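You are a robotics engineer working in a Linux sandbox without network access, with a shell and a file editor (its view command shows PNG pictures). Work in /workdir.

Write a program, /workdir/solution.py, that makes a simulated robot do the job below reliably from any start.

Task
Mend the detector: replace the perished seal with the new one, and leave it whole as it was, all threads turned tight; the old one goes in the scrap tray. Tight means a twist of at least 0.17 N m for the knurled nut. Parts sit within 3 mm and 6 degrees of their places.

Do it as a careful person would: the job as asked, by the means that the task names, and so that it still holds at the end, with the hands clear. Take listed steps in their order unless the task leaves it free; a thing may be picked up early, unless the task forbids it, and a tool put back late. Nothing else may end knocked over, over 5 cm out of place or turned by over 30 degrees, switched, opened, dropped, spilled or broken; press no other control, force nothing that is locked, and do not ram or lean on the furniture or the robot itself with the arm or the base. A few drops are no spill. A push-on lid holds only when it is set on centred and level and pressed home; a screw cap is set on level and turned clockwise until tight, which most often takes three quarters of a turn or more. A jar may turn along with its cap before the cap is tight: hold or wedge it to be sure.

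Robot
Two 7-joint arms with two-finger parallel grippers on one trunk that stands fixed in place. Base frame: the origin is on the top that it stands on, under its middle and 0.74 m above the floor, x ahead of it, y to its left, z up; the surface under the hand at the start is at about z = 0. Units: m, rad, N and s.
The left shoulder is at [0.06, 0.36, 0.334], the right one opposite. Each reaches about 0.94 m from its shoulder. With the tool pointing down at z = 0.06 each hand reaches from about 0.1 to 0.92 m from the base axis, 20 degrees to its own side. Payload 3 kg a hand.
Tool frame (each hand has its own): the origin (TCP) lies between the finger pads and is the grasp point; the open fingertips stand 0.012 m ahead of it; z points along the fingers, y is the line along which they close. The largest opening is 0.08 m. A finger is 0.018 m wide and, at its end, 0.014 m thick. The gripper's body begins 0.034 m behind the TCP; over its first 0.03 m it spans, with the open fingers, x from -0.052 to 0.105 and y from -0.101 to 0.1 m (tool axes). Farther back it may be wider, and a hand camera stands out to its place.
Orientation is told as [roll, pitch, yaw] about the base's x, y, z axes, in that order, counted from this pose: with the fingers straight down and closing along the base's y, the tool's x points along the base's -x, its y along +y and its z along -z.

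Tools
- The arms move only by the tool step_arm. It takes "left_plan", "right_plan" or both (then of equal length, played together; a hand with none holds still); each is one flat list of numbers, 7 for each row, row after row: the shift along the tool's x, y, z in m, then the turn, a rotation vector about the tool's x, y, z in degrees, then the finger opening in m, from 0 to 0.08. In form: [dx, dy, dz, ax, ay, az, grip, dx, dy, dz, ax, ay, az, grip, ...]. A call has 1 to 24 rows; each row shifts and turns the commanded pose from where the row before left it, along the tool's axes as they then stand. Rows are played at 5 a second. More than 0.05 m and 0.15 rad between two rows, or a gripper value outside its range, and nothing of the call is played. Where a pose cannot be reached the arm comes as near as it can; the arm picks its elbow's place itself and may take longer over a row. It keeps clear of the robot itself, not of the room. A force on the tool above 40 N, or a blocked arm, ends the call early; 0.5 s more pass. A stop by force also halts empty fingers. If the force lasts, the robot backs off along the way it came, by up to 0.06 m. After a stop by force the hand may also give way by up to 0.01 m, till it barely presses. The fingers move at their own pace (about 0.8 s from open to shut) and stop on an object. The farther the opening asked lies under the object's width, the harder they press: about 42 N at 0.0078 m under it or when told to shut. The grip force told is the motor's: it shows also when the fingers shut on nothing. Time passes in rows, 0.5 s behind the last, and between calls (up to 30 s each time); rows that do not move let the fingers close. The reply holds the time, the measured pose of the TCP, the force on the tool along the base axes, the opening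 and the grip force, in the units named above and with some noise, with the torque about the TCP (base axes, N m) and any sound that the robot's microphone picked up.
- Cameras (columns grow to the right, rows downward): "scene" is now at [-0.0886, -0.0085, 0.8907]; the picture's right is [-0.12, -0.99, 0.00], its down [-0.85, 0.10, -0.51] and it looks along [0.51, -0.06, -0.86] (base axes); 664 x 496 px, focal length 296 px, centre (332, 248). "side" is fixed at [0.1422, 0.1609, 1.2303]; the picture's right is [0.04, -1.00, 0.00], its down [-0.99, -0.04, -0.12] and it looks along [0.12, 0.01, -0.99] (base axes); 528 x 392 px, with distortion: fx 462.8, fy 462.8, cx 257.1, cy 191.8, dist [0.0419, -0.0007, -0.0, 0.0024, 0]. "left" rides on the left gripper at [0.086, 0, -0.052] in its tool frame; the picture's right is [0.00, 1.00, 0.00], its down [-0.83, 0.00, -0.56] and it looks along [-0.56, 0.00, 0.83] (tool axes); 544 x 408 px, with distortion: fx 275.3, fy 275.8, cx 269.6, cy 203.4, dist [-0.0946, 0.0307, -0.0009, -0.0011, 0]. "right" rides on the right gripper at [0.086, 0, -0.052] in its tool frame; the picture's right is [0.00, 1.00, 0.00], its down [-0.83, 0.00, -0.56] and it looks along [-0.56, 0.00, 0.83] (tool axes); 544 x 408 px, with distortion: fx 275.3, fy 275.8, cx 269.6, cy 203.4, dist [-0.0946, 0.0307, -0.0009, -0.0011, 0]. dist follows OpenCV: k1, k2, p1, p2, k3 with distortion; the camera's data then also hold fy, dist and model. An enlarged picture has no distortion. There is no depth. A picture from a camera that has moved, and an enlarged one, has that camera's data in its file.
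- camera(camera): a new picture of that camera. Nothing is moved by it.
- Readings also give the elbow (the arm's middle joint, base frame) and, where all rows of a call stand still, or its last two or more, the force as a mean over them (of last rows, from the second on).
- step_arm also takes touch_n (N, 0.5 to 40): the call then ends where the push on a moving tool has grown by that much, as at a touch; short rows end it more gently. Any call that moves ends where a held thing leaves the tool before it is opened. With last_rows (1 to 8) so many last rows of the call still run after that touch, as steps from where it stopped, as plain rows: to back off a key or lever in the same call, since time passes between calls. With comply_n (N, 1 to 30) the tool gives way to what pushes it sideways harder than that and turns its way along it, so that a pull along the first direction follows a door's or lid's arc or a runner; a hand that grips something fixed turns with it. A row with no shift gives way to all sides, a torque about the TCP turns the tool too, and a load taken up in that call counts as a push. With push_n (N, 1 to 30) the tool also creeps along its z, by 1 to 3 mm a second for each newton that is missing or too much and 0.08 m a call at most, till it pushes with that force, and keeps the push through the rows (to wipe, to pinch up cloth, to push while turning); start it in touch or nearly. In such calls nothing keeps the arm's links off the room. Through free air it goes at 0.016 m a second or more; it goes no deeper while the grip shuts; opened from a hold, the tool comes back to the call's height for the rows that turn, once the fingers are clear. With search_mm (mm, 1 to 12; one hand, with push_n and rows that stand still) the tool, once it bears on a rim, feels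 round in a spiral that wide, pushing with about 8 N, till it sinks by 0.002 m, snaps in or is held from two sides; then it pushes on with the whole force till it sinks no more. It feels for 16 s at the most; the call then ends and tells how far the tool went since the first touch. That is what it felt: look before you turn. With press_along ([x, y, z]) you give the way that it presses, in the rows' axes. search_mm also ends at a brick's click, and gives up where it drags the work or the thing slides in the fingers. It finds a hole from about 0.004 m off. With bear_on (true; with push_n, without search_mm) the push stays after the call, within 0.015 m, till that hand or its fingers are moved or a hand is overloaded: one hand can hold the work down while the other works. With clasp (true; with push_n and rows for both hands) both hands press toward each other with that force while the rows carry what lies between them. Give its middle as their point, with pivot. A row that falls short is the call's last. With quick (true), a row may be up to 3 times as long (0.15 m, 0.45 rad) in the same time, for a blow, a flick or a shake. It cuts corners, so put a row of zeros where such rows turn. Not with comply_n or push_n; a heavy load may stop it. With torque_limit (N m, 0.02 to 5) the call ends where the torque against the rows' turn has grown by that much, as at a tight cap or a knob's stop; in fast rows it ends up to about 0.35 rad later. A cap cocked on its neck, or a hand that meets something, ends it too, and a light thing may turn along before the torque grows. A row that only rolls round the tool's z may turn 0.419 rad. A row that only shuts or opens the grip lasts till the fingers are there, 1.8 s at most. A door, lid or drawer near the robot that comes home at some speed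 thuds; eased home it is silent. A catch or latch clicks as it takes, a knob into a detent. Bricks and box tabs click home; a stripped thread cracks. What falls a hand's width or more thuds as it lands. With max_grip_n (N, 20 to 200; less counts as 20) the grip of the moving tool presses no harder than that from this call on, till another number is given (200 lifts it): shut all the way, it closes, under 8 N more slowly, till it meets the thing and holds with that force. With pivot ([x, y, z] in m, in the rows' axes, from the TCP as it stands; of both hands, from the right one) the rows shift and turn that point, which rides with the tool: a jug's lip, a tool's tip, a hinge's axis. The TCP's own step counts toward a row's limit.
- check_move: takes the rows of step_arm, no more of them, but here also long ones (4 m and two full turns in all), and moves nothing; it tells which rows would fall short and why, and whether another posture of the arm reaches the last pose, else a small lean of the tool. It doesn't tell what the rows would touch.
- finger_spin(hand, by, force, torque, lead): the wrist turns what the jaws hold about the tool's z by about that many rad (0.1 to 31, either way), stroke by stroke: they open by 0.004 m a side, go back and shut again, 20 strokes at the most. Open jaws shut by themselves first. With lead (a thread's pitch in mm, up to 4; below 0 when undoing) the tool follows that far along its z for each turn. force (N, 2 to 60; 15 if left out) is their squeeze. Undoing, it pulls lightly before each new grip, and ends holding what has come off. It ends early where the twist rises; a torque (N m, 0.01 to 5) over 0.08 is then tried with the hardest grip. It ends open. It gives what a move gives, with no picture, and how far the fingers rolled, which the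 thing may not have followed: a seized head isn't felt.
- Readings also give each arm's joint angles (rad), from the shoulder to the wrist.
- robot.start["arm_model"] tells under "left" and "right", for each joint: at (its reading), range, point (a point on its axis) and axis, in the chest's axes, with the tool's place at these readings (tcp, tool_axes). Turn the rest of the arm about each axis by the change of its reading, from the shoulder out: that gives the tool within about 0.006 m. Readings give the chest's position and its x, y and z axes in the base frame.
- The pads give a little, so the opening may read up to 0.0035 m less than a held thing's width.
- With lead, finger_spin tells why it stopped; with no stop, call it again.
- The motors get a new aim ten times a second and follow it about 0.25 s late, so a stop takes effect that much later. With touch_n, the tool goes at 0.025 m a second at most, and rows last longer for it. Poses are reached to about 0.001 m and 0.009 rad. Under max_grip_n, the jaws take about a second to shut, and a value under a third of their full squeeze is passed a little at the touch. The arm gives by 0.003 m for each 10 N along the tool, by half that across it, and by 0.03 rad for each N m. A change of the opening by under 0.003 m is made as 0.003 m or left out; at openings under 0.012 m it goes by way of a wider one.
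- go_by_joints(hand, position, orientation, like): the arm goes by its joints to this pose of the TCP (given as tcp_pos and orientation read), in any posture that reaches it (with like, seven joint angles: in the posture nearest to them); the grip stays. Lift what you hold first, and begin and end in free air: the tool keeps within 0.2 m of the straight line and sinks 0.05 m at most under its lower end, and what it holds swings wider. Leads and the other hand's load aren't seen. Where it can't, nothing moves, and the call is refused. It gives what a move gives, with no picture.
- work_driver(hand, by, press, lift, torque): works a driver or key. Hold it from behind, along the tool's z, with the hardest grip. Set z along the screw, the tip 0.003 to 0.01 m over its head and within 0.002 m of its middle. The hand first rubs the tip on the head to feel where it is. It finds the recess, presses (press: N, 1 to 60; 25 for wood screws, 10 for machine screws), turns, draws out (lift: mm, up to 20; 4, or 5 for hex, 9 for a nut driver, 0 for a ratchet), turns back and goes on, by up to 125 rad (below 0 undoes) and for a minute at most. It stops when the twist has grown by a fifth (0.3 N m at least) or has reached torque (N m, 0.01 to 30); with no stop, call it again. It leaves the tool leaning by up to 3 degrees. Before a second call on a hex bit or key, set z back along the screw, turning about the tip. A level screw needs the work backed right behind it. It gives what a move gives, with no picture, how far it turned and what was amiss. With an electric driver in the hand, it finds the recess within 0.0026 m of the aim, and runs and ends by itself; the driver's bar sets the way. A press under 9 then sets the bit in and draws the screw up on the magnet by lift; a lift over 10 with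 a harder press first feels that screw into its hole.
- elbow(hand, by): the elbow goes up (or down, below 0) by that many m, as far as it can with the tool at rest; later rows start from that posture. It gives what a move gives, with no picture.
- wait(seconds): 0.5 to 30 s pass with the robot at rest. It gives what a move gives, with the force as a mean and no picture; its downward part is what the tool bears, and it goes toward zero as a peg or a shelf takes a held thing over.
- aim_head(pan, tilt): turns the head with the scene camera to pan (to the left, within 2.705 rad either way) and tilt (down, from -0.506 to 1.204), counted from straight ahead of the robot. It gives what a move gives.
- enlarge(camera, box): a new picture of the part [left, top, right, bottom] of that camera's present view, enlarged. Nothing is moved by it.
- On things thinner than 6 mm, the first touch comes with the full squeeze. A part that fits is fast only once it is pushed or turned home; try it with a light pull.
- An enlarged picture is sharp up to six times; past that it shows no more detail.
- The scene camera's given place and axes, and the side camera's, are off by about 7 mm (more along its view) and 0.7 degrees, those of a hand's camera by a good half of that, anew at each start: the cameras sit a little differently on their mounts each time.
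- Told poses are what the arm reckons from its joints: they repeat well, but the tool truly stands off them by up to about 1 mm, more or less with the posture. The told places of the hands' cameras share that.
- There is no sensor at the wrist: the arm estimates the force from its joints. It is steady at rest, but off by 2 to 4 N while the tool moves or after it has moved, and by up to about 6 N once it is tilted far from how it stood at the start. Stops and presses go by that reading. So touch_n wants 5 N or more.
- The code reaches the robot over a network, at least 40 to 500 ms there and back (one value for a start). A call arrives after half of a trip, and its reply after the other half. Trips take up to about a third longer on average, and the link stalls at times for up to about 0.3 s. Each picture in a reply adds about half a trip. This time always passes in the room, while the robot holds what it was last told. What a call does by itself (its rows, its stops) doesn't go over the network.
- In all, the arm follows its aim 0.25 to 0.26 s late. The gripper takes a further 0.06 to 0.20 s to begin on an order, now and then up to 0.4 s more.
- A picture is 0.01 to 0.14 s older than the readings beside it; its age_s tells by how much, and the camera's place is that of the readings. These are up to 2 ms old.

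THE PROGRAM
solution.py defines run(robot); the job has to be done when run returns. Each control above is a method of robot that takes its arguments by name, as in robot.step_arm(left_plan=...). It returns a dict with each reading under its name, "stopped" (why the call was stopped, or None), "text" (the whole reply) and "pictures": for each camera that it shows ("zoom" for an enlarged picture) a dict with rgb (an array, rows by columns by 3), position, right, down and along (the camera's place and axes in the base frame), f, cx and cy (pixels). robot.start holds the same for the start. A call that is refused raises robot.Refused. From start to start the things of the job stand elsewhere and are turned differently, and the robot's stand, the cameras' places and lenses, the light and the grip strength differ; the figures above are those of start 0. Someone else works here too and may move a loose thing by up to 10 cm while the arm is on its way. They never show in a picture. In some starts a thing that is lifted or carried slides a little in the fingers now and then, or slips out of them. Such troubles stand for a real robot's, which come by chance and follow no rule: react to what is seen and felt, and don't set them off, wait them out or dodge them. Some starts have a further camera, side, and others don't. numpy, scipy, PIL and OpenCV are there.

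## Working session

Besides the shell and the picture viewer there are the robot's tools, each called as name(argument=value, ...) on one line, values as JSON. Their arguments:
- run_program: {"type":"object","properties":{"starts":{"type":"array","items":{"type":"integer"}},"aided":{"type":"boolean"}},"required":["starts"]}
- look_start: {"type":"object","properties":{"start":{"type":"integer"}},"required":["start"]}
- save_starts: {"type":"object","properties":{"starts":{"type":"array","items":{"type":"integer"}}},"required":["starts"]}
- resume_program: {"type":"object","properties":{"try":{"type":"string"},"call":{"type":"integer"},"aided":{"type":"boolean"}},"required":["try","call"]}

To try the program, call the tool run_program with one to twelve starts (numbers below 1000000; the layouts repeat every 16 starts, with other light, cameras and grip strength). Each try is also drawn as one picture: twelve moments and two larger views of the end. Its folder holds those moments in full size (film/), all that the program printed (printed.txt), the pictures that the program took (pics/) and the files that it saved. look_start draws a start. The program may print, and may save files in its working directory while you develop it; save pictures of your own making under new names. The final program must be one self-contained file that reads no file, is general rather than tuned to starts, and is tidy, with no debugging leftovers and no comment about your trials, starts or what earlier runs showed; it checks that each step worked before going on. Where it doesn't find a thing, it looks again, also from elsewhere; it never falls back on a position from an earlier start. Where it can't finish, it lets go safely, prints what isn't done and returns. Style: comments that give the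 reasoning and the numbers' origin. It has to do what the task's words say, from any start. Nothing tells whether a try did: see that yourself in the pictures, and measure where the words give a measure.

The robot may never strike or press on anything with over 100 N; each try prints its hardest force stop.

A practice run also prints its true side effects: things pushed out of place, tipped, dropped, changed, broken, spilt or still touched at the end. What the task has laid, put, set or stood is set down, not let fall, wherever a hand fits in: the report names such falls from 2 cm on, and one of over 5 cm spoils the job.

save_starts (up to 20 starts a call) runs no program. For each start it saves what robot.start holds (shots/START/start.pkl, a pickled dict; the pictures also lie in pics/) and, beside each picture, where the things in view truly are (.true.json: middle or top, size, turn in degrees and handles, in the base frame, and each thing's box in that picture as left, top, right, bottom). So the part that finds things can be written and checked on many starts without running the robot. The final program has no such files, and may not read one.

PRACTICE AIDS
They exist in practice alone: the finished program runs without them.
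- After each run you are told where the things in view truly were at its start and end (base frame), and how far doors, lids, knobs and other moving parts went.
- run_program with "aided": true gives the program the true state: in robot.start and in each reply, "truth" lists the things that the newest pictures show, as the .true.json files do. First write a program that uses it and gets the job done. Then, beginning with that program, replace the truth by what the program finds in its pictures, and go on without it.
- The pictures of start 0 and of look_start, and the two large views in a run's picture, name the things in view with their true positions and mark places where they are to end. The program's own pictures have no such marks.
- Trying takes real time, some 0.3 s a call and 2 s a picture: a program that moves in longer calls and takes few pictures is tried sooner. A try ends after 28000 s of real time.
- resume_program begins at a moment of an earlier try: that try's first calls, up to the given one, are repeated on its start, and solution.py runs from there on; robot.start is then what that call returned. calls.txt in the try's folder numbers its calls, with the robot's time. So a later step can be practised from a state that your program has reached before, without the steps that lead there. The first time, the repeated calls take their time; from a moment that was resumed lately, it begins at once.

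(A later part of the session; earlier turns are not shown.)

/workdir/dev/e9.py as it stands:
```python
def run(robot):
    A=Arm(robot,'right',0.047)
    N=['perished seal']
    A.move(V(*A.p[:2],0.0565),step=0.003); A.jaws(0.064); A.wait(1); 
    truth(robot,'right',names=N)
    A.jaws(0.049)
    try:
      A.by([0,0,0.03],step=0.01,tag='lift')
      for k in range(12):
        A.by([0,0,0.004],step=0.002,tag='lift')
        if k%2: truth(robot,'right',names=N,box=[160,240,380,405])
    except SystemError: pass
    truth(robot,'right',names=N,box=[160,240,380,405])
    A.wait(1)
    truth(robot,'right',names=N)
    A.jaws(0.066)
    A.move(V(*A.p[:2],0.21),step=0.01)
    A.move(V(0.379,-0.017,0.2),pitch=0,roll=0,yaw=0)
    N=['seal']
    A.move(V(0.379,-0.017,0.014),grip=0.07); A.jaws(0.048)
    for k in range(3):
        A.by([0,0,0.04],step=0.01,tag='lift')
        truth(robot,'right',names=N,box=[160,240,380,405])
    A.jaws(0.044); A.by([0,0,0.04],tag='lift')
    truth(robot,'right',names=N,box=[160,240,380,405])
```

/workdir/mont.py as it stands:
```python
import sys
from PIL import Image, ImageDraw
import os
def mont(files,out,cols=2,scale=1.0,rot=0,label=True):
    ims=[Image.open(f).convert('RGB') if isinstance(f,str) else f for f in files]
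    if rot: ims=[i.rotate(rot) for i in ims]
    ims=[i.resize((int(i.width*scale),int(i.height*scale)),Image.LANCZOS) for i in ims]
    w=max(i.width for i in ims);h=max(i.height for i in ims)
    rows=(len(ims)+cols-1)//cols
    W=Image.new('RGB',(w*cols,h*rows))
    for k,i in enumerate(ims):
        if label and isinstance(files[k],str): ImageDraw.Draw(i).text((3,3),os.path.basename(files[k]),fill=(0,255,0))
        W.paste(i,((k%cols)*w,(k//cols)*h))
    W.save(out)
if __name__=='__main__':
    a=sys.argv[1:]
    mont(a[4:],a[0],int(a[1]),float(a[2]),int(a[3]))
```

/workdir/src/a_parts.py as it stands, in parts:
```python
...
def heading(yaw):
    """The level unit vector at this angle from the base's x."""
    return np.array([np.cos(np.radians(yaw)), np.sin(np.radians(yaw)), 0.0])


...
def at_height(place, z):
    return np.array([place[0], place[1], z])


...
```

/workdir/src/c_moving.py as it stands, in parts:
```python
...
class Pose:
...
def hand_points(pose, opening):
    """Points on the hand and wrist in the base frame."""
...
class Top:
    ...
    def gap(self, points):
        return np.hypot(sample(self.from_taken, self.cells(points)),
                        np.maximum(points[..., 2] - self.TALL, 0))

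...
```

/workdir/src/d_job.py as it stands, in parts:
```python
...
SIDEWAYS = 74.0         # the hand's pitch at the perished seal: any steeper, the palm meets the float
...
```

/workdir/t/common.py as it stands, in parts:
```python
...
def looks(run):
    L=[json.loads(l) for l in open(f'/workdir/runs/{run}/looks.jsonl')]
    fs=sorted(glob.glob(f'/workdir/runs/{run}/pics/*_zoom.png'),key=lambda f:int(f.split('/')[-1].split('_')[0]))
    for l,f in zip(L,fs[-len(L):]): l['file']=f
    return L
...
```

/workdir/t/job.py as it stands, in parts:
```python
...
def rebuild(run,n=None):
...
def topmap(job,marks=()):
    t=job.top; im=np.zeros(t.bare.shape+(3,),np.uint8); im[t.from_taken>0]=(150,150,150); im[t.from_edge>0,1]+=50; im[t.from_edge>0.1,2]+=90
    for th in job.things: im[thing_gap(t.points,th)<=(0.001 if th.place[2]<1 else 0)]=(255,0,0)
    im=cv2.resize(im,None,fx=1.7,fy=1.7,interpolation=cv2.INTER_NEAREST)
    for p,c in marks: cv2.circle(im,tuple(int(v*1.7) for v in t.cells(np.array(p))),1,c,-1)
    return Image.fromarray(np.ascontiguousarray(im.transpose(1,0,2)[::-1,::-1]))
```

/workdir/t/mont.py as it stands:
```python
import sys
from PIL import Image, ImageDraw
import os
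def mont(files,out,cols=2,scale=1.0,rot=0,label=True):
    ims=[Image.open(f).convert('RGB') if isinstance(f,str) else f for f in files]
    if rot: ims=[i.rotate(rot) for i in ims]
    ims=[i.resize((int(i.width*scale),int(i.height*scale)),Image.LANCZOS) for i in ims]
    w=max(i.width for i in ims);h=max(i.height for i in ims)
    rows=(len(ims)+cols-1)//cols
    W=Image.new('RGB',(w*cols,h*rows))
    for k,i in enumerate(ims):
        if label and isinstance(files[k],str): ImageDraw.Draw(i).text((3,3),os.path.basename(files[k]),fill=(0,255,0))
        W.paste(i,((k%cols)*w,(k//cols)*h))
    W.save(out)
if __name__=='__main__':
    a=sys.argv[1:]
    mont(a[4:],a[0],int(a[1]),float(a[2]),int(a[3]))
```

```bash
cd /workdir; cat src/d_job.py | sed -n 420,890p
```

```text
                                  [0, 0, 0.008, 0, 0, 0])
        note("depth", self.hold.thing.name, 3 - offsets[2] * 1000, score)
        return 0.003 - offsets[2] if score > 0.25 else 0.0

    def take_hold(self, thing):
        if not self.holds(thing.kind):
            raise Trouble(f"the fingers did not get the {thing.name}")
        self.hold = Hold(thing, self.hand.pose, self.hand.width)

    def check_hold(self):
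        """After a slip the jaws may shut on something else, such as the tube's gasket alone."""
        kind = self.hold.thing.kind
        if not self.holds(kind) or not kind.soft and abs(self.hand.width - self.hold.width) > 0.001:
            raise Slipped(f"the {self.hold.thing.name} has slipped")

    def grasp(self, thing, pose):
        """From above: down round the thing, shut on it and lift it off what it stands on."""
        hand, kind = self.hand, thing.kind
        over = pose.at(thing.place[2] + kind.height + 0.02)
        hand.opening = kind.opening
        self.travel(over.at(np.clip(hand.pose.place[2], over.place[2], over.place[2] + 0.025)))
        hand.settle(over)
        # A part that has fallen back may hang high on the detector: then the palm meets it.
        if hand.feel(pose) > 0.003 and not thing.on_detector:
            raise Trouble(f"the fingers met something on the way down to the {thing.name}")
        hand.shut_on(kind)
        self.take_hold(thing)
        if hand.feel(pose.at(hand.pose.place[2] + 0.035), touch=15) > 0.003:
            raise Slipped(f"the {thing.name} does not come up")
        self.check_hold()

    def let_go(self, place, opening=None):
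        thing, self.hold = self.hold.thing, None
        self.hand.jaws(opening or thing.kind.opening)
        thing.place, thing.yaw = place, self.hand.pose.yaw

    def lower(self, pose):
        """Bring the held part straight down until it bears, slowly over the last 8 mm;
        gives how far that is above the pose."""
        if not self.hand.feel(pose.raised(0.008)):
            self.hand.go(pose.raised(-0.005), step=0.0012, touch=6)
            if self.hand.pose.place[2] > pose.place[2] + 0.002:
                self.hand.feel(pose.raised(-0.005), step=0.0012)
        note("above", self.hold.thing.name, self.hand.pose.place[2] - pose.place[2])
        return self.hand.pose.place[2] - pose.place[2]

    def park(self):
        """Stand the held part on a free place."""
        thing, pose = self.hold.thing, self.come_over(self.parking_pose)
        note("park", thing.name, pose.place, pose.yaw)
        self.hand.go(pose.raised(0.04), step=0.03)
        self.check_hold()
        if self.lower(pose) > 0.016:
            raise Trouble(f"the {thing.name} met something on its way to the table")
        self.let_go(at_height(pose.place, 0))
        self.hand.go(pose.at(thing.kind.height + HOVER), step=0.02)

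    def put_on(self, pose, feel_from):
        """Carry the held part over its pose on the detector and lower it until it bears there."""
        hand, thing = self.hand, self.hold.thing
        self.travel(pose.at(max(ABOVE, STUD_TOP + thing.kind.hold_z + 0.02)))
        self.check_hold()
        pose = pose.raised(self.slide_in_hand())
        hand.settle(pose.raised(feel_from))
        if self.lower(pose) > 0.003:
            hand.feel_in()
        self.check_hold()
        note("seated", thing.name, hand.pose.place - pose.place)
        return hand.pose.place[2] < pose.place[2] + 0.004

    def recover(self, trouble):
        """After a trouble: put back what has slipped, rise and take an easy posture."""
        hand = self.hand
        if self.hold and (isinstance(trouble, Slipped) or not self.holds(self.hold.thing.kind)):
            thing, taken, here = self.hold.thing, self.hold.pose, hand.pose
            in_place = apart(here.place, taken.place) < 0.005
            if in_place and hand.grips and here.pitch < SIDEWAYS - 5:
                with contextlib.suppress(Slipped):
                    hand.feel(taken, step=0.002)
            if in_place or not hand.grips:
                # It has fallen straight down: onto its seat if over that, else to the table.
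                over_home = apart(here.place, thing.home) < 0.016
                self.let_go(thing.place if in_place else thing.home if over_home else at_height(here.place, 0))
        if self.hold is None and hand.grips:
            hand.jaws(min(hand.width + 0.015, 0.08))
        with contextlib.suppress(OutOfReach):   # as high as the arm gets
            if hand.pose.place[2] < ABOVE and hand.feel(hand.pose.at(ABOVE), touch=15):
                raise Trouble("the hand is caught")
            hand.go(hand.pose.at(CEILING))
        hand.unwind()

    # --------------------------------------------------------------------- nuts

    def round_nut(self, nut, z):
        """Bring the open jaws down round a nut on its stud, square to the head's boss."""
        hand, pose = self.hand, Pose(at_height(nut.home, z), self.detector.yaw)
        hand.opening = NUT.opening
        self.travel(pose.at(ABOVE))
        hand.settle(pose.at(0.195))
        if hand.feel(pose) > 0.002:
            raise Trouble("the fingers met something on the way down to a nut")
        hand.opening = NUT_FREE
        return pose

    def aside(self, pose, angle):
        return Pose(pose.place, self.detector.yaw + angle)

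    def leave_nut(self, pose):
        """Turn square again before rising: aslant, the palm may reach under the other shoulder."""
        self.hand.go(pose)
        self.hand.go(pose.at(ABOVE), step=0.02)

    def feel_studs(self):
        """The camera is off by 1 to 2 mm, too much for turning a nut. Jaws that shut on a
        fixed nut draw the hand to its middle: twice, crosswise, that gives its place to 0.2 mm."""
        studs = []
        for nut in self.nuts[::-1]:
            pose, across, distances = self.round_nut(nut, NUT.seat + NUT.hold_z + 0.001), [], []
            for angle in (45, -45):
                self.hand.go(self.aside(pose, angle))
                self.hand.shut_on(NUT)
                if not self.holds(NUT):
                    raise Trouble("a nut is not where it was seen")
                across.append(self.hand.pose.axes[:2, 1])
                distances.append(across[-1] @ self.hand.pose.place[:2])
                self.hand.jaws(NUT_FREE)
            studs.insert(0, at_height(np.linalg.solve(across, distances), 0))
            self.leave_nut(pose)
        centre, line = (studs[0] + studs[1]) / 2, studs[1] - studs[0]
        note("felt", centre * 1000, np.linalg.norm(line) * 1000, np.degrees(np.arctan2(line[1], line[0])))
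        if abs(np.linalg.norm(line) - 2 * STUD) > 0.002 or apart(centre, self.detector.place) > 0.005:
            raise Trouble("the studs do not feel to be where they were seen")
        self.shifts["right"] += centre - self.detector.place
        self.set_detector(centre, nearest_angle(np.degrees(np.arctan2(line[1], line[0])), self.detector.yaw))
        self.keep_room()

    def spin_nut(self, way, strokes, lead=PITCH, shut=NUT.shut):
        """Strokes of grip, turn, open and turn back (way 1 undoes), following the thread."""
        self.hand.twist(strokes * [(shut, way * STROKE, way * lead * STROKE / 360),
                                   (NUT_FREE, -way * STROKE, 0)])

    def unscrew(self, nut):
        """Run a nut off its thread and lift it; a light pull tells whether it is free."""
        hand = self.hand
        pose = self.round_nut(nut, nut.place[2] + NUT.hold_z)
        hand.go(self.aside(pose, -STROKE / 2))
        hand.shut_on(NUT)
        if not self.holds(NUT):
            nut.place = at_height(nut.place, 0)
            raise Trouble("a nut is no longer on its stud")
        loose = nut.home + THREAD * UP
        if nut.place[2] < loose[2]:
            self.spin_nut(1, 1, shut=0.0)       # the hardest grip breaks it loose
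            self.spin_nut(1, round(THREAD / PITCH * 360 / STROKE) - 1)
        nut.place = loose
        for _ in range(8):
            hand.go(Pose(loose + NUT.hold_z * UP, self.detector.yaw - STROKE / 2))
            self.spin_nut(1, 1, lead=0)
            hand.twist([(NUT.shut, STROKE, 0)])
            self.take_hold(nut)
            if not hand.feel(self.hold.pose.raised(0.012), step=0.002, touch=8):
                hand.go(hand.pose.at(ABOVE), step=0.005, touch=15)
                return self.check_hold()
            note("still on")
            hand.go(self.hold.pose, step=0.002, touch=7)
            self.let_go(loose, NUT_FREE)
        raise Trouble("a nut does not come off")

    def screw_on(self, nut):
        """Set the held nut on its stud and run it down to a turn short of the head, which
        would tilt if one nut were tight before the other is on."""
        hand, loose = self.hand, nut.home + THREAD * UP
        if not self.put_on(grasp_pose(NUT, loose, self.detector.yaw + STROKE / 2), 0.016):
            # A nut that cannot be lifted again has caught the thread, wherever the hand is.
            if not hand.feel(hand.pose.raised(0.012), step=0.002, touch=8):
                raise Trouble("a nut does not go onto its stud")
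        hand.twist([(NUT.shut, -STROKE, 0)])
        self.let_go(nut.home, NUT_FREE)
        hand.go(Pose(loose + NUT.hold_z * UP, self.detector.yaw + STROKE / 2))
        self.spin_nut(-1, 17)

    def run_down(self, nut):
        """Turn a nut the rest of the way onto the head, where the twist rises from nothing.
        Slowly, since pads that skid fast over the knurl jolt the hand."""
        pose = self.round_nut(nut, NUT.seat + NUT.hold_z)
        for _ in range(12):
            self.hand.go(self.aside(pose, STROKE / 2))
            self.hand.twist([(NUT.shut, -STROKE, 0)], pace=5)
            twist = self.hand.let_twist_go(NUT_FREE)
            note("snug", twist)
            if twist > 0.06:
                break
        self.leave_nut(pose)

    def tighten(self, nut):
        """Turn a nut with the hardest grip until the pads skid, then measure the twist that
        it holds. That rises and falls with each rib of the knurl, so try at several angles."""
        hand = self.hand
        self.fit(nut)
        for _ in range(4):
            pose = self.round_nut(nut, NUT.seat + NUT.hold_z)
            hand.go(self.aside(pose, 50))
            hand.twist([(0.0, -100, 0), (NUT_FREE, 100, 0)], pace=6)
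            for _ in range(8):
                hand.twist([(0.0, -12, 0)], pace=4)
                twist = hand.let_twist_go(NUT_FREE)
                note("twist", twist)
                if twist >= TIGHT:
                    break
            self.leave_nut(pose)
            if twist >= TIGHT and self.sits(nut):
                return
            self.run_down(nut)
        raise Trouble("a nut does not get tight")

    # -------------------------------------------------------------------- steps

    def seat_pose(self, thing):
        """The hand round the head or the tube in the whole detector."""
        if thing is self.tube:
            return self.between_studs(TUBE.seat + TUBE.hold_z)
        return grasp_pose(HEAD, thing.home, self.detector.yaw)

    def take_off(self, thing):
        """Take a part off the detector and see that it stands upright on the table."""
        if thing.on_detector and not self.hold:
            if thing in self.nuts:
                self.unscrew(thing)
            else:
                try:
                    self.grasp(thing, self.seat_pose(thing))
                except Trouble:
                    if not self.hold and not self.hand.grips and self.hand.opening == thing.kind.shut:
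                        thing.place = at_height(thing.place, 0)
                    raise
        for _ in range(6):
            if self.hold:
                self.park()
            self.find(thing)
            pose = self.best_grasp(thing)
            if thing.kind in FALLEN:
                with contextlib.suppress(OutOfReach):   # then it is first moved as it lies
                    pose = self.best_grasp(thing, tip=True)
            elif pose.pitch == 0:
                return pose
            self.grasp(thing, pose)
        raise Trouble(f"the {thing.name} cannot be stood upright in a free place")

    def fit(self, thing):
        """Put a part in its place and see that it sits there. One that sits badly goes back
        to the table for a fresh grasp."""
        if thing.on_detector and not self.hold and self.sits(thing):
            return
        self.grasp(thing, self.take_off(thing))
        if thing in self.nuts:
            self.screw_on(thing)
        else:
            # The descent is felt from just over the studs: the palm's for the tube, the plate's for the head.
            if not self.put_on(self.seat_pose(thing), 0.06 if thing is self.tube else 0.033):
                raise Trouble(f"the {thing.name} does not go home")
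            self.let_go(thing.home)
        if not self.sits(thing):
            raise Trouble(f"the {thing.name} does not sit at its place")

    def clear_way(self, points):
        """Stand elsewhere what is loose on the table and near these points of the hand."""
        self.kept_free = np.concatenate([self.kept_free, points])
        for thing in self.others(self.detector, self.tray):
            if not thing.on_detector and thing_gap(points, thing).min() < 0.01:
                note("in the way", thing.name)
                self.grasp(thing, self.take_off(thing))
                self.take_off(thing)

    def come_down_over_float(self, pose):
        """Go down with the upright hand, past the studs' tops and on to this pose."""
        hand = self.hand
        self.travel(pose.at(ABOVE))
        hand.settle(pose.at(0.195))
        blocked = hand.feel(pose.at(0.135))
        if self.hold:
            self.check_hold()
        if blocked or hand.feel(pose.at(max(0.085, pose.place[2])), step=0.003):
            raise Trouble("the hand met something on the way down to the seal's seat")
        hand.go(pose, step=0.002)

    def pluck_old_seal(self):
        """A seal that has fallen back may hang aslant on the float's dome. The upright hand
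        gets it there, closing the same way as the one that lost it; the dome passes between."""
        hand, yaw = self.hand, nearest_angle(self.sideways_grasp().yaw, self.detector.yaw, 180)
        pose = Pose(at_height(self.detector.place, 0.092), yaw)
        hand.opening = OLD_SEAL.opening
        self.come_down_over_float(pose)
        hand.shut_on(OLD_SEAL)
        note("pluck", hand.width)
        if hand.grips:
            self.hold = Hold(self.old_seal, pose, hand.width)
        hand.go(pose.at(0.13), step=0.002)
        hand.go(pose.at(ABOVE), step=0.01)

    def lift_old_seal(self):
        hand = self.hand
        seated = not self.retries or self.sits(self.old_seal, 0.5)
        if not seated:
            self.pluck_old_seal()
            if self.hold:
                return
        self.come_over(lambda: self.upright(self.sideways_grasp()))
        grasp = self.sideways_grasp()
        self.clear_way(hand_points(grasp, OLD_SEAL.opening))
        hand.opening = OLD_SEAL.opening
        self.travel(self.upright(grasp))
        note("sideways", grasp.place, grasp.yaw)
        hand.go(grasp.at(0.225))
        hand.settle(grasp.at(0.195))
        blocked = hand.feel(grasp.at(0.075))
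        for rise in ([0] if seated else [0.007, 0]):    # cocked on the spigot's rim it is higher
            # Stopped 0.0045 short, the fingers' lower edges still overlap the seal by 0.003.
            if blocked or hand.feel(grasp.raised(rise), step=0.002) > 0.0045:
                raise Trouble("the hand met something on the way down to the perished seal")
            hand.shut_on(OLD_SEAL)
            if hand.width > ON_FLOAT:
                break
            hand.jaws(OLD_SEAL.opening)
        else:
            self.old_seal.place = at_height(self.old_seal.place, 0)
            raise Trouble("the perished seal is no longer on its seat")
        self.hold = Hold(self.old_seal, hand.pose, hand.width)
        if hand.feel(grasp.at(0.09), step=0.004, touch=15) or hand.width < ON_FLOAT:
            raise Slipped("the perished seal does not come up")
        hand.feel(grasp.at(0.13), step=0.002, touch=15)     # off the float it goes oval at once
        self.check_hold()
        hand.go(grasp.at(0.225), step=0.01)

    def see_tray(self, tray):
        view = self.look()
        found = [view.refine(c) for c in self.candidates(view, tray, tray.place, 0.15)]
        note("tray", tray.place, [(f.place, f.yaw, f.score) for f in found])
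        if found:
            self.put_at(tray, found[0])
        return bool(found)

    def come_over_tray(self):
        """Bring the leaning hand over the tray, where a look from close by shows it."""
        for _ in range(3):
            pose, expected = self.come_over(self.tray_pose), self.tray.place
            self.hand.go(pose.at(0.13), step=0.03)
            if not self.see_tray(self.tray):
                self.search(self.tray, self.see_tray)
            elif apart(self.tray.place, expected) < 0.012:
                return
        raise Trouble("the scrap tray is not where it was seen")

    def old_seal_in_tray(self):
        """Whether the seal is to be seen with the tray's floor all round it."""
        view = self.look()
        found = [view.refine(c) for c in view.spot(OLD_SEAL, self.tray.place, 0.12, TRAY_FLOOR)]
        note("in tray", [(f.place, f.score, view.share("grey", circle(0.035, 0)[:, 0] + f.place)) for f in found])
        found = [f for f in found if f.score > 0.4 and view.share("grey", circle(0.035, 0)[:, 0] + f.place) > 0.5]
        self.old_seal.place = found[0].place if found else at_height(self.old_seal.place, 0)
        return bool(found)

    def scrap_old_seal(self):
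        hand, seal = self.hand, self.old_seal
        if self.hold and self.hold.thing is not seal:
            self.take_off(self.hold.thing)
        if not self.hold and seal.on_detector:
            self.lift_old_seal()
        elif not self.hold:             # it has slipped on the way, maybe into the tray
            self.come_over_tray()
            if not self.old_seal_in_tray():
                self.grasp(seal, self.take_off(seal))
        if self.hold:
            self.check_hold()
            self.come_over_tray()
            pose = self.tray_pose()
            self.travel(pose.at(0.13))
            hand.go(pose.raised(0.028), step=0.02)
            self.check_hold()
            if hand.feel(pose, step=0.003) > 0.01:
                raise Trouble("the hand met something on the way down to the tray")
            self.let_go(at_height(self.tray.place, TRAY_FLOOR), 0.058)
            hand.go(pose.at(0.13), step=0.02)
            if not self.old_seal_in_tray():
                raise Trouble("the perished seal is not to be seen in the tray")
        # The hand is righted over the detector: near its own shoulder the arm has no room for it.
        self.travel(Pose(at_height(self.detector.place, 0.24), easy_yaw(self.detector.place) - 45))

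    def fit_new_seal(self):
        """The palm meets the float at 0.070, with the seal 0.003 past the spigot's rim. From
        there the spigot guides it the last 0.015."""
        hand, seal = self.hand, self.new_seal
        if self.hold or not seal.on_detector:
            self.grasp(seal, self.take_off(seal))
        elif self.sits(seal, 0.5):
            return
        else:
            hand.opening = 0.06         # it hangs on the rim: take it again from there
        pose = self.between_studs(0.0712)
        self.come_down_over_float(pose)
        if not self.hold:
            hand.shut_on(NEW_SEAL)
            self.hold = Hold(seal, pose, hand.width)
        if hand.width < ON_FLOAT:       # on the float it is round again and forces the jaws open
            self.let_go(at_height(seal.home, 0), 0.06)
            raise Trouble("the new seal is not on the float")
        # With under 1 mm of play, one side may rest on the rim: sway it until that side is off.
        along, across = 0.003 * heading(pose.yaw), 0.0012 * heading(pose.yaw + 90)
        for off in (-along, across, along, -across, 0):
            hand.go(Pose(pose.place + off, pose.yaw), step=0.001, touch=10)
        self.let_go(seal.home, 0.06)
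        hand.go(pose.at(ABOVE), step=0.02)
        if not self.sits(seal, 0.5):
            raise Trouble("the new seal does not lie on its seat")

    def finish(self):
        if not self.sits(self.head):
            raise Trouble("the vent head does not sit at its place")
        self.hand.go(self.hand.pose.at(HIGH), step=0.03)

    def steps(self):
        first, second = self.nuts
        return [("finding the things", self.survey),
                ("feeling for the studs", self.feel_studs),
                ("first nut off", lambda: self.take_off(first)),
                ("second nut off", lambda: self.take_off(second)),
                ("vent head off", lambda: self.take_off(self.head)),
                ("sight tube off", lambda: self.take_off(self.tube)),
                ("perished seal into the scrap tray", self.scrap_old_seal),
                ("new seal on", self.fit_new_seal),
                ("sight tube on", lambda: self.fit(self.tube)),
                ("vent head on", lambda: self.fit(self.head)),
                ("second nut on", lambda: self.fit(second)),
                ("first nut on", lambda: self.fit(first)),
                ("first nut snug", lambda: self.run_down(first)),
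                ("second nut snug", lambda: self.run_down(second)),
                ("second nut tight", lambda: self.tighten(second)),
                ("first nut tight", lambda: self.tighten(first)),
                ("last look", self.finish)]

    def attempt(self, what, step):
        """Run a step, and again from where things then are if it goes wrong."""
        for self.retries in range(5):
            try:
                note("STEP", what)
                step()
                return True
            except (Trouble, self.robot.Refused) as trouble:
                print(f"{what}: {trouble}")
                note("TROUBLE", trouble)
                self.look()
                with contextlib.suppress(Trouble, self.robot.Refused):
                    self.recover(trouble)
        return False

    def give_up(self):
        """Set down what is held and keep the hand clear."""
        with contextlib.suppress(Trouble, self.robot.Refused):
            if self.hold:
                self.park()
            self.hand.go(self.hand.pose.at(HIGH), step=0.02, touch=15)


def run(robot):
    job = Job(robot)
    steps = job.steps()
    for index, (what, step) in enumerate(steps):
        if not job.attempt(what, step):
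            job.give_up()
            print("Not done:", ", ".join(later for later, _ in steps[index:]))
            return
    print("Done: the new seal is in, the perished one in the scrap tray, and both nuts are tight.")
```

```bash
cd /workdir; cat src/c_moving.py
```

```text
# ---------------------------------------------------------------------------- moving

SHOULDER = np.array([0.06, -0.36, 0.0])     # the right arm's first axis
CEILING = 0.36                              # a TCP this high clears all, with the tube in hand


class Trouble(Exception):
    """A step did not go as it should."""


class OutOfReach(Trouble):
    """The arm cannot get to a place, or there is no room for the hand."""


class Slipped(Trouble):
    """The held thing has left the fingers."""


@dataclass
class Pose:
    place: np.ndarray
    yaw: float                  # counted on past a full turn, as the wrist winds
    pitch: float = 0.0
    roll: float = 0.0

    @property
    def axes(self):
        return turned(self.roll, self.pitch, self.yaw) @ DOWNWARD

    def at(self, z):
        return Pose(at_height(self.place, z), self.yaw, self.pitch, self.roll)

    def raised(self, by):
        return self.at(self.place[2] + by)

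    @property
    def angles(self):
        return np.array([self.yaw, self.pitch, self.roll])

    def mixed(self, other, share):
        return Pose(self.place + share * (other.place - self.place),
                    *(self.angles + share * (other.angles - self.angles)))

    def towards(self, other, step, turn):
        """Evenly spaced poses on the way to another, that one included."""
        count = 1 + int(max(np.linalg.norm(other.place - self.place) / step,
                            np.abs(other.angles - self.angles).sum() / turn))
        return [self.mixed(other, (i + 1) / count) for i in range(count)]


def easy_yaw(place):
    """The yaw in the middle of the last joint's range (-209 to 119) with the hand upright."""
    return np.degrees(np.arctan2(place[1] - SHOULDER[1], place[0] - SHOULDER[0])) + 45


def box_points(xs, ys, zs, gap=0.014):
    sides = [np.linspace(a, b, 2 + int(abs(b - a) / gap)) for a, b in (xs, ys, zs)]
    points = np.stack(np.meshgrid(*sides), axis=-1).reshape(-1, 3)
    return points[((points == points.min(0)) | (points == points.max(0))).any(axis=1)]


def finger_points(opening, side):
    """One finger in the tool's axes: its pad, and its shank, which bends outward."""
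    return [box_points((-0.0105, 0.0105), side * (opening / 2 + np.array(ys)), zs)
            for ys, zs in (((-0.001, 0.015), (0.013, -0.010)), ((0.003, 0.027), (-0.010, -0.040)))]


# The hand behind the fingers in the tool's axes: palm, the box on its back, the camera's
# bar and the last link. Only the faces towards the work are needed.
HAND = np.concatenate([box_points((-0.031, 0.031), (-0.101, 0.101), (-0.034, -0.047)),
                       box_points((-0.053, -0.040), (-0.035, 0.035), (-0.049, -0.086)),
                       box_points((0.040, 0.105), (-0.022, 0.022), (-0.034, -0.047)),
                       box_points((-0.044, 0.044), (-0.044, 0.044), (-0.108, -0.220), 0.03)])


def hand_points(pose, opening):
    """Points on the hand and wrist in the base frame."""
    local = np.concatenate([HAND] + finger_points(opening, 1) + finger_points(opening, -1))
    # The wrist's housing (radius 0.05) sits 0.207 behind the TCP, 0.088 towards the arm.
    along = pose.axes[:, 2]
    back = pose.place - 0.207 * along
    arm = at_height(SHOULDER, back[2]) - back
    arm -= (arm @ along) * along
    housing = back + 0.088 * arm / (np.linalg.norm(arm) + 1e-9)
    return np.concatenate([local @ pose.axes.T + pose.place,
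                           housing + box_points((-0.045, 0.045), (-0.045, 0.045), (-0.048, -0.048), 0.025)])


def row_between(last, pose, opening):
    """The row from one pose to the next, and the pose that it really ends at: the robot
    rounds each shift to 0.1 mm, which would add up over many rows."""
    shift = np.round(last.axes.T @ (pose.place - last.place), 4)
    spin = Rotation.from_matrix(last.axes.T @ pose.axes).as_rotvec(degrees=True)
    return [*shift, *spin, opening], Pose(last.place + last.axes @ shift, *pose.angles)


class Hand:
    """The right hand, moved by poses in the base frame."""

    def __init__(self, robot):
        self.robot = robot
        self.adopt(robot.start)
        self.opening = min(self.width, 0.08)    # as last asked
        self.soft = False                       # whether what it last shut on gives way

    def adopt(self, reply):
        """Count on from the measured pose; the last joint tells which turn the yaw is on."""
        self.now = reply
        place = np.array(reply["right_tcp_pos"])
        self.aim = Pose(place, easy_yaw(place) - 45 - np.degrees(reply["right_joint angles"][6]))
        self.aim = self.pose                    # the commanded pose, which rows count from

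    @property
    def pose(self):
        roll, pitch, yaw = np.degrees(self.now["right_orientation"])
        return Pose(np.array(self.now["right_tcp_pos"], float), nearest_angle(yaw, self.aim.yaw), pitch, roll)

    @property
    def width(self):
        return self.now["right_grip_width"]

    @property
    def grips(self):
        """Whether something is between the pads: empty jaws read 0.1 N, a soft seal 3 N."""
        return self.now["right_grip_force"] > 1.2 and self.width > 0.005

    def rows(self, poses, step, turn):
        """The rows that lead through these poses, each with the pose that it ends at."""
        rows, last = [], self.aim
        for goal in poses:
            for pose in last.towards(goal, step, turn):
                rows.append(row_between(last, pose, self.opening))
                last = rows[-1][1]
        return rows

    def play(self, rows, **limits):
        """Play rows; False if a stop that was asked for, or a harmless one, ended them."""
        for first in range(0, len(rows), 24):
            part = rows[first:first + 24]
            self.now = self.robot.step_arm(
                right_plan=[float(v) for row, _ in part for v in row], **limits)
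            stopped = self.now["stopped"]
            if stopped or "out of reach" in self.now["text"]:
                self.aim = self.aim.mixed(part[-1][1], 0.5)     # tells which turn the yaw is on
                self.aim = self.pose
                if stopped and "left the" in stopped:
                    if not (self.soft and self.grips):
                        raise Slipped("a part has slipped out of the fingers")
                    # A seal that gives way is taken for a loss, and the jaws may halt past
                    # their aim. Opening them again, however little, would drop it.
                    self.opening = min(self.opening, self.width)
                    return False
                if stopped and limits and "passed its limit" not in stopped:
                    return False
                raise Trouble(stopped) if stopped else OutOfReach("a pose was out of reach")
            self.aim = part[-1][1]
        # Each move ends some 0.5 mm off at random: heed only a part of that, to stop drift.
        # Further off, something has pushed the hand, and the robot counts on from there.
        pushed = np.linalg.norm(self.aim.place - self.pose.place) > 0.0013
        self.aim = self.aim.mixed(self.pose, 1.0 if pushed else 0.3)
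        return True

    def go(self, pose, step=0.04, touch=None):
        """Move to a pose by so much a row; False if a touch (N) ended it."""
        for _ in range(4):
            if self.play(self.rows([pose], step, 8.0), **({"touch_n": touch} if touch else {})):
                return True
            if "left the" not in self.now["stopped"]:
                break
        return False

    def settle(self, pose):
        """Go to a pose, and once or twice more if it is missed by more than the usual."""
        for _ in range(3):
            self.go(pose, step=0.015)
            miss = Rotation.from_matrix(self.pose.axes.T @ pose.axes).magnitude()
            if np.linalg.norm(self.pose.place - pose.place) < 0.0008 and miss < np.radians(0.7):
                return

    def feel(self, pose, step=0.005, touch=7):
        """Go up or down to a pose unless something is met; gives how far short it ends.
        The force estimate wanders by 4 N, so a touch counts only if it comes twice at one height."""
        short = np.inf
        while not self.go(pose, step=step, touch=touch):
            before, short = short, abs(self.pose.place[2] - pose.place[2])
            if short > before - 0.001:
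                return short
            step = min(step, 0.002)
        return 0.0

    def feel_in(self):
        """Press a held part that bears on a rim and circle till it sinks onto its peg."""
        self.play(2 * [([0] * 6 + [self.opening], self.aim)], push_n=8, search_mm=4)
        self.aim = self.pose

    def jaws(self, opening):
        self.opening = opening
        self.play([([0] * 6 + [opening], self.aim)])

    def shut_on(self, kind):
        self.soft = kind.soft
        self.jaws(kind.shut)

    def twist(self, strokes, pace=24.0):
        """For each (opening, angle, rise): set the jaws, then roll anticlockwise and rise."""
        rows, last, goal = [], self.aim, self.aim
        for opening, angle, rise in strokes:
            count = int(np.ceil(abs(angle) / pace))
            rows.append(([0] * 6 + [opening], last))
            for _ in range(count):
                goal = Pose(goal.place + rise / count * UP, goal.yaw + angle / count, goal.pitch, goal.roll)
                rows.append(row_between(last, goal, opening))
                last = rows[-1][1]
            self.opening = opening
        self.play(rows)

    def let_twist_go(self, opening):
        """Open the jaws; gives the twist (N m) that they held against a clockwise turn. The
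        estimate's error changes only when the arm moves, so it drops out of this difference."""
        held = self.now["right_moment"][2]
        self.jaws(opening)
        return held - self.now["right_moment"][2]

    def can_reach(self, poses):
        plan = [float(v) for row, _ in self.rows(poses, 1.0, 80.0) for v in row]
        try:
            return "fall short" not in self.robot.check_move(right_plan=plan)["text"]
        except self.robot.Refused:
            return False

    def unwind(self):
        """From high up, go by the joints to an easy posture: elbow up, every joint mid-range."""
        place = np.array([0.35, -0.05, CEILING])
        yaw, bearing = np.radians([easy_yaw(place), easy_yaw(place) - 45]).tolist()
        for _ in range(4):
            with contextlib.suppress(self.robot.Refused):
                if self.pose.place[2] > 0.28:       # on its way the tool may sink by 0.05
                    return self.adopt(self.robot.go_by_joints(
                        hand="right", position=place.tolist(), orientation=[0.0, 0.0, yaw],
                        like=[bearing - 0.5, -0.2, 0.5, 2.4, 0.1, 1.0, -0.8]))
            with contextlib.suppress(OutOfReach):   # cramped by the robot itself: a part by rows
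                self.go(self.pose.mixed(Pose(place, easy_yaw(place)), 0.4), touch=15)


def park_left_arm(robot, work):
    """Swing the idle arm out to the left, with its shoulder's housing square to the work:
    pointing at it, the housing is in the right wrist's way."""
    model = robot.start["arm_model"]["left"]
    shoulder = model["point"][0]
    bearing = np.arctan2(work[1] - shoulder[1], work[0] - shoulder[0])
    joints = [-bearing, -0.25, bearing - 0.55, 1.8, 0.0, 1.3, 0.0]
    turn, shift = np.eye(3), np.zeros(3)
    for angle, at, axis, point in zip(joints, model["at"], model["axis"], model["point"]):
        step = Rotation.from_rotvec(np.array(axis) * (angle - at)).as_matrix()
        turn, shift = turn @ step, shift + turn @ (point - step @ point)
    chest = np.array(robot.start["chest axes"]).T
    place = chest @ (turn @ model["tcp"] + shift) + robot.start["chest position"]
    axes = chest @ turn @ np.array(model["tool_axes"]).T
    robot.go_by_joints(hand="left", position=place.tolist(), like=[float(j) for j in joints],
                       orientation=Rotation.from_matrix(axes @ DOWNWARD).as_euler("xyz").tolist())


# -------------------------------------------------------------------- room for the hand

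def block_gap(points, place, yaw, half_length, half_width, radius, top):
    """The points' distances from a block with rounded corners that stands on the table."""
    offset = points - place
    level = np.hypot(np.maximum(abs(offset @ heading(yaw)) - half_length, 0),
                     np.maximum(abs(offset @ heading(yaw + 90)) - half_width, 0))
    return np.hypot(np.maximum(level - radius, 0), np.maximum(points[..., 2] - top, 0))


def thing_gap(points, thing):
    if thing.kind is DETECTOR:      # base plate, hose barbs, body, float and the two studs
        blocks = [(0, 0.085, 0.055, 0, 0.005), (0, 0.085, 0.008, 0, 0.032),
                  (0, 0.058, 0.030, 0, 0.042), (0, 0, 0, 0.020, FLOAT_TOP),
                  (STUD, 0, 0, 0.005, STUD_TOP), (-STUD, 0, 0, 0.005, STUD_TOP)]
    elif thing.kind is HEAD:        # plate and boss
        blocks = [(0, 0.054, 0.026, 0, 0.012), (0, 0, 0, 0.013, HEAD.height)]
    elif thing.kind is TRAY:
        blocks = [(0, 0.070, 0.055, 0, TRAY.height)]
    else:
        blocks = [(0, 0, 0, thing.kind.radius, thing.kind.height)]
    return np.min([block_gap(points, thing.place + x * heading(thing.yaw), thing.yaw, a, b, r,
                             thing.place[2] + top) for x, a, b, r, top in blocks], axis=0)


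class Top:
    """Which part of the table is bare. All else on it, apart from the job's own things, is
    taken to be as tall as the leaflet's stand. Beyond its edge there may be a wall."""
    CENTRE, HALF, CELL, TALL = np.array([0.35, 0.0, 0.0]), 0.6, 0.005, 0.27

    def __init__(self):
        self.points = grid(self.CENTRE, self.HALF, self.CELL, 0)
        self.bare = np.zeros(self.points.shape[:2], bool)
        self.from_taken = self.middle = np.zeros(self.bare.shape, np.float32)

    def add(self, view):
        pixels = view.pixel(self.points)
        self.bare |= sample(view.colour("table") * view.open, pixels) > 0.5

    def measure(self, things):
        """Work out the distances; the things' own ground and what they hide count as bare."""
        for thing in things:
            self.bare |= thing_gap(self.points, thing) < 0.03
        taken = cv2.morphologyEx((~self.bare).astype(np.uint8), cv2.MORPH_OPEN, np.ones((4, 4)))
        self.from_taken = cv2.distanceTransform(1 - taken, cv2.DIST_L2, 5) * self.CELL
        # The table is the hull of the largest broad patch: other things may have its colour.
        patches, _ = cv2.findContours((self.from_taken > 0.05).astype(np.uint8),
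                                      cv2.RETR_EXTERNAL, cv2.CHAIN_APPROX_SIMPLE)
        hull = cv2.fillConvexPoly(0 * taken, cv2.convexHull(max(patches, key=cv2.contourArea)), 1)
        self.middle = (cv2.distanceTransform(hull, cv2.DIST_L2, 5) * self.CELL > 0.06).astype(np.float32)

    def cells(self, points):
        return (points[..., :2] - self.CENTRE[:2] + self.HALF) / self.CELL

    def gap(self, points):
        return np.hypot(sample(self.from_taken, self.cells(points)),
                        np.maximum(points[..., 2] - self.TALL, 0))

    def inland(self, points):
        """Whether the hand, 0.11 in radius, can turn over these points within the table's edge."""
        return sample(self.middle, self.cells(points)) > 0.5
```

```bash
cd /workdir; ls; ls tries 2>/dev/null | tail -20; cat lg.sh; cat mk.sh; cat exp/e9.py; ./lg.sh 049_start38 | grep -i -E "worth|sideways" | head -20;  ./lg.sh 049_start22 | grep -i -E "worth|sideways" | head -20
```

```text
build.sh
dev
ed.py
exp
lg.sh
mk.sh
mont.py
old
pics
pm.sh
runs
shots
show_truth.py
solution.py
src
start0
t
#!/bin/bash
# usage: lg.sh rundir [from to]  : full log between call numbers; without: notes only
cd /workdir; R=runs/$1
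if [ -z "$2" ]; then grep -E '^N|^H|^P [0-9]+ [a-z]+ .+|!!|^R|Error' $R/log.txt | sed 's/ q=\[[^]]*\]//' | cut -c1-${W:-230}
else awk -v a=$2 -v b=$3 '$2>=a && $2<=b' $R/log.txt | sed "${Q:-s/ q=\[[^]]*\]//}" | cut -c1-${W:-230}; fi
#!/bin/bash
# mk.sh exp/file.py [RUN N]: solution = sources + state of look N + experiment (redefines run) + proxy
cd /workdir
echo > /tmp/state.py
if [ -n "$2" ]; then cd /workdir; python3 - $2 $3 > /tmp/state.py <<'P'
import json,sys
L=list(map(json.loads,open(f'/workdir/runs/{sys.argv[1]}/looks.jsonl')))
l=[l for l in L if l['n']<=int(sys.argv[2]) and l['camera']=='right'][-1]
lf=[t['centre'] for k in L for t in (k['truth'] or []) if t['name']=='leaflet']
sc=[k['shift'] for k in L if k['camera']=='scene']
l.pop('truth'); l['leaflet']=lf[0] if lf else None; l['scene']=sc[-1] if sc else None
exec(open('/workdir/t/job.py').read())
import zlib,base64
try: l['bare']=base64.b64encode(zlib.compress(rebuild(sys.argv[1]).top.bare.tobytes())).decode()
except Exception as e: print('# no map',repr(e))
print('STATE =',l)
P
fi
cat src/[a-z]_*.py /tmp/state.py dev/restore.py $1 dev/proxy.py > solution.py; python3 -c "import ast;ast.parse(open('/workdir/solution.py').read())"
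def run(robot):
    job=restore(robot); job.hand.opening=0.068; job.keep_room()
    job.attempt('scrap',job.scrap_old_seal)
N 43 t=55.1 worth -51.89 0.005
N 43 t=55.1 worth 232.1 0.0728
N 43 t=55.1 worth 52.11 0.005
N 43 t=55.1 worth 128.1 0.01519
N 153 t=315.8 worth -51.89 0.005
N 153 t=315.8 worth 232.1 0.0728
N 153 t=315.8 worth 52.11 0.005
N 153 t=315.8 worth 128.1 0.01519
N 158 t=320.1 worth -51.89 0.005
N 158 t=320.1 worth 232.1 0.0728
N 158 t=320.1 worth 52.11 0.005
N 158 t=320.1 worth 128.1 0.01519
N 160 t=321.8 sideways [0.3272 0.1316 0.0552] 232.1
N 176 t=358.5 worth -51.89 0.005
N 176 t=358.5 worth 232.1 0.0728
N 176 t=358.5 worth 52.11 0.005
N 176 t=358.5 worth 128.1 0.01519
N 188 t=380.0 worth -51.89 0.005
N 188 t=380.0 worth 232.1 0.0728
N 188 t=380.0 worth 52.11 0.005
N 43 t=71.3 worth -51.83 0.009844
N 43 t=71.3 worth 232.2 0.06762
N 43 t=71.3 worth 52.17 0.005
N 43 t=71.3 worth 128.2 0.01358
N 155 t=356.0 worth -51.83 0.009844
N 155 t=356.0 worth 232.2 0.07374
N 155 t=356.0 worth 52.17 0.005
N 155 t=356.0 worth 128.2 0.01358
N 160 t=363.7 worth -51.83 0.009844
N 160 t=363.7 worth 232.2 0.07374
N 160 t=363.7 worth 52.17 0.005
N 160 t=363.7 worth 128.2 0.01358
N 191 t=409.6 sideways [0.3426 0.1305 0.0552] -51.83
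```

```bash
cd /workdir; ls runs/049_start38 runs/049_start38/film | head -40; cat runs/049_start38/calls.txt | sed -n 150,200p | cut -c1-160; python3 - <<'P'
import json
L=list(map(json.loads,open('/workdir/runs/049_start38/looks.jsonl')))
seen={}
for l in L:
    for t in (l['truth'] or []):
        seen.setdefault(t['name'],t)
for n,t in seen.items(): print(n,{k:v for k,v in t.items() if k not in('name','box')})
P
```

```text
runs/049_start38:
calls.txt
film
film.png
log.txt
looks.jsonl
pics
printed.txt
solution.py

runs/049_start38/film:
00_0s.png
01_26s.png
02_58s.png
03_87s.png
04_116s.png
05_148s.png
06_223s.png
07_279s.png
08_349s.png
09_435s.png
10_601s.png
11_676s.png
150 315.1 s step_arm
151 315.8 s step_arm
152 315.9 s enlarge
153 316.1 s check_move
154 316.2 s check_move
155 317.6 s step_arm
156 319.4 s step_arm
157 320.1 s step_arm
158 320.2 s enlarge
159 320.6 s check_move
160 321.8 s step_arm
161 326.2 s step_arm
162 327.2 s step_arm
163 328.1 s step_arm
164 333.4 s step_arm
165 336.0 s step_arm
166 337.2 s step_arm
167 339.5 s step_arm
168 343.0 s step_arm
169 343.1 s enlarge
170 344.1 s step_arm
171 348.6 s step_arm
172 350.0 s step_arm
173 354.6 s go_by_joints
174 357.0 s step_arm
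175 358.5 s step_arm
176 358.6 s enlarge
177 358.7 s check_move
178 360.4 s step_arm
179 362.0 s step_arm
180 363.0 s step_arm
181 364.1 s step_arm
182 364.8 s step_arm
183 367.8 s step_arm
184 371.4 s step_arm
185 372.1 s step_arm
186 373.3 s step_arm
187 377.7 s step_arm
188 380.0 s step_arm
189 380.1 s check_move
190 380.9 s step_arm
191 384.3 s step_arm
192 385.0 s step_arm
193 385.1 s enlarge
194 385.5 s check_move
195 386.6 s step_arm
196 391.0 s step_arm
197 392.0 s step_arm
198 392.7 s step_arm
199 393.5 s step_arm
200 398.8 s step_arm
detector float {'centre': [0.335, 0.14, 0.073], 'size': [0.03, 0.03, 0.062], 'yaw': -90.0, 'tilt': 0, 'foot_top_z': [0.042, 0.104]}
seal {'centre': [0.353, -0.003, 0.006], 'size': [0.054, 0.054, 0.012], 'yaw': -176.0, 'tilt': 0, 'foot_top_z': [0.0, 0.012]}
sight tube {'centre': [0.335, 0.14, 0.094], 'size': [0.05, 0.05, 0.08], 'yaw': -90.0, 'tilt': 0, 'foot_top_z': [0.054, 0.134]}
vent head {'centre': [0.335, 0.14, 0.164], 'size': [0.108, 0.052, 0.042], 'yaw': -90.0, 'tilt': 0, 'foot_top_z': [0.143, 0.185]}
knurled nut {'centre': [0.335, 0.181, 0.163], 'size': [0.025, 0.025, 0.016], 'yaw': -90.0, 'tilt': 0, 'foot_top_z': [0.155, 0.171]}
perished seal {'centre': [0.335, 0.14, 0.048], 'size': [0.054, 0.054, 0.012], 'yaw': -90.0, 'tilt': 0, 'foot_top_z': [0.042, 0.054]}
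scrap tray {'top': [0.398, -0.196, 0.004], 'size': [0.134, 0.104], 'yaw': -112.0}
leaflet {'centre': [0.502, 0.358, 0.133], 'size': [0.42, 0.193, 0.265], 'yaw': -83.0, 'tilt': 0, 'foot_top_z': [0.0, 0.265]}
top gasket {'centre': [0.335, 0.14, 0.135], 'size': [0.05, 0.05, 0.015], 'yaw': -90.0, 'tilt': 0, 'foot_top_z': [0.128, 0.143]}
```

```bash
cd /workdir; cat t/job.py; cat t/common.py | head -60
```

```text
exec(open('/workdir/t/common.py').read())
def note(*a): pass
class FakeRobot:
    class Refused(Exception): pass
    def __init__(s): s.start={'right_tcp_pos':[.3,0,.3],'right_joint angles':[0]*7,'right_orientation':[0,0,1.],'right_grip_width':.08}
    def check_move(s,**k): return {'text':''}
def rebuild(run,n=None):
    L=looks(run); job=Job(FakeRobot())
    k=[i for i,l in enumerate(L) if l['things']][0]; last=L[k] if n is None else [l for l in L if l['n']<=n][-1]
    th=last['things']; job.set_detector(np.array(th[0][1]),th[0][2])
    job.things=[job.detector,job.head,job.tube,job.old_seal,*job.nuts,job.new_seal,job.tray]
    first=[l for l in L if len(l['things'])==8][0]
    for t,(nm,p,y) in zip(job.things,first['things']): t.place,t.yaw=np.array(p),y
    R=[l for l in L[:k] if l['camera']=='right']; S=[l for l in L[:k] if l['camera']=='scene']
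    sh=[l['shift'] for l in L if l['camera']=='scene'][-1]
    for l in (S[-1],R[0],R[-1]):
        pic=load(l['file']); v=View(pic,l['table'])
        if l['camera']=='right':
            v.set_mount(np.array(L[k]['mount'])); pose=Pose(np.array(l['place']),*l['angles'])
            for piece in finger_points(l['width'],1)+finger_points(l['width'],-1): v.hide(piece@pose.axes.T+pose.place)
        else:
            v.set_mount(np.zeros(6),job.detector.place-v.refine(v.spot(DETECTOR,job.detector.place,.05)[0]).place)
        job.top.add(v)
    job.top.measure(job.things)
    for t,(nm,p,y) in zip(job.things,th): t.place,t.yaw=np.array(p),y
    return job
def topmap(job,marks=()):
    t=job.top; im=np.zeros(t.bare.shape+(3,),np.uint8); im[t.from_taken>0]=(150,150,150); im[t.from_edge>0,1]+=50; im[t.from_edge>0.1,2]+=90
    for th in job.things: im[thing_gap(t.points,th)<=(0.001 if th.place[2]<1 else 0)]=(255,0,0)
    im=cv2.resize(im,None,fx=1.7,fy=1.7,interpolation=cv2.INTER_NEAREST)
    for p,c in marks: cv2.circle(im,tuple(int(v*1.7) for v in t.cells(np.array(p))),1,c,-1)
    return Image.fromarray(np.ascontiguousarray(im.transpose(1,0,2)[::-1,::-1]))
import sys,pickle,glob,json,time,numpy as np
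from PIL import Image
for fn in sorted(glob.glob('/workdir/src/[a-z]_*.py')): exec(compile(open(fn).read(),fn,'exec'))
from mont import mont
np.set_printoptions(precision=2,suppress=True,linewidth=200)
def load(fn):
    j=json.load(open(fn.replace('.png','.json'))); j['rgb']=np.array(Image.open(fn).convert('RGB')); return j
def draw(pic,v,edges,place,axes=np.eye(3),col=(0,255,0),im=None,k=1):
    if im is None: im=cv2.resize(np.clip(pic['rgb']*1.3,0,255).astype(np.uint8),None,fx=k,fy=k,interpolation=cv2.INTER_CUBIC)
    P=edges[:,0]@axes.T+place; N=edges[:,2]@axes.T
    for p in v.pixel(P[np.sum(N*(v.place-P),1)>0]): cv2.circle(im,(int(round((p[0]+.5)*k-.5)),int(round((p[1]+.5)*k-.5))),1,col,-1)
    return im
def looks(run):
    L=[json.loads(l) for l in open(f'/workdir/runs/{run}/looks.jsonl')]
    fs=sorted(glob.glob(f'/workdir/runs/{run}/pics/*_zoom.png'),key=lambda f:int(f.split('/')[-1].split('_')[0]))
    for l,f in zip(L,fs[-len(L):]): l['file']=f
    return L
def view_of(l,mount=True):
    pic=load(l['file']); v=View(pic,l['table'])
    if mount: v.set_mount(np.array(l['mount']),np.array(l.get('shift',0)))
    return pic,v
```

```bash
cd /workdir; sed -i 's/; im\[t.from_edge>0,1\]+=50; im\[t.from_edge>0.1,2\]+=90/; im[t.middle>0,2]+=90/' t/job.py; cat > /tmp/a.py <<'P'
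exec(open('/workdir/t/job.py').read())
ims=[]
for run in ('049_start38','049_start22'):
    job=rebuild(run)
    place=at_height(job.detector.place-0.012*heading(128),0.0552)
    pts=hand_points(Pose(place,-52,SIDEWAYS),0.068)
    g=job.top.gap(pts); print(pts[np.argmin(g)],g.min(), pts[g<0.003][:,2].min() if (g<0.003).any() else None)
    ims.append(topmap(job,[(p,(0,255,0) if gg>0.003 else (255,255,0)) for p,gg in zip(pts,g)]))
W=sum(i.width for i in ims); o=Image.new('RGB',(W,ims[0].height)); x=0
for i in ims: o.paste(i,(x,0)); x+=i.width
o=o.resize((o.width*3//2,o.height*3//2),0); o.save('/tmp/m.png')
P
python3 /tmp/a.py; ls runs/049_start38/pics | head
```

```text
[0.45 0.15 0.04] 0.0 0.03477255752369009
[0.46 0.15 0.04] 0.05175120756030083 None
000_left.json
000_left.png
000_right.json
000_right.png
000_scene.json
000_scene.png
000_side.json
000_side.png
002_zoom.json
002_zoom.png
```

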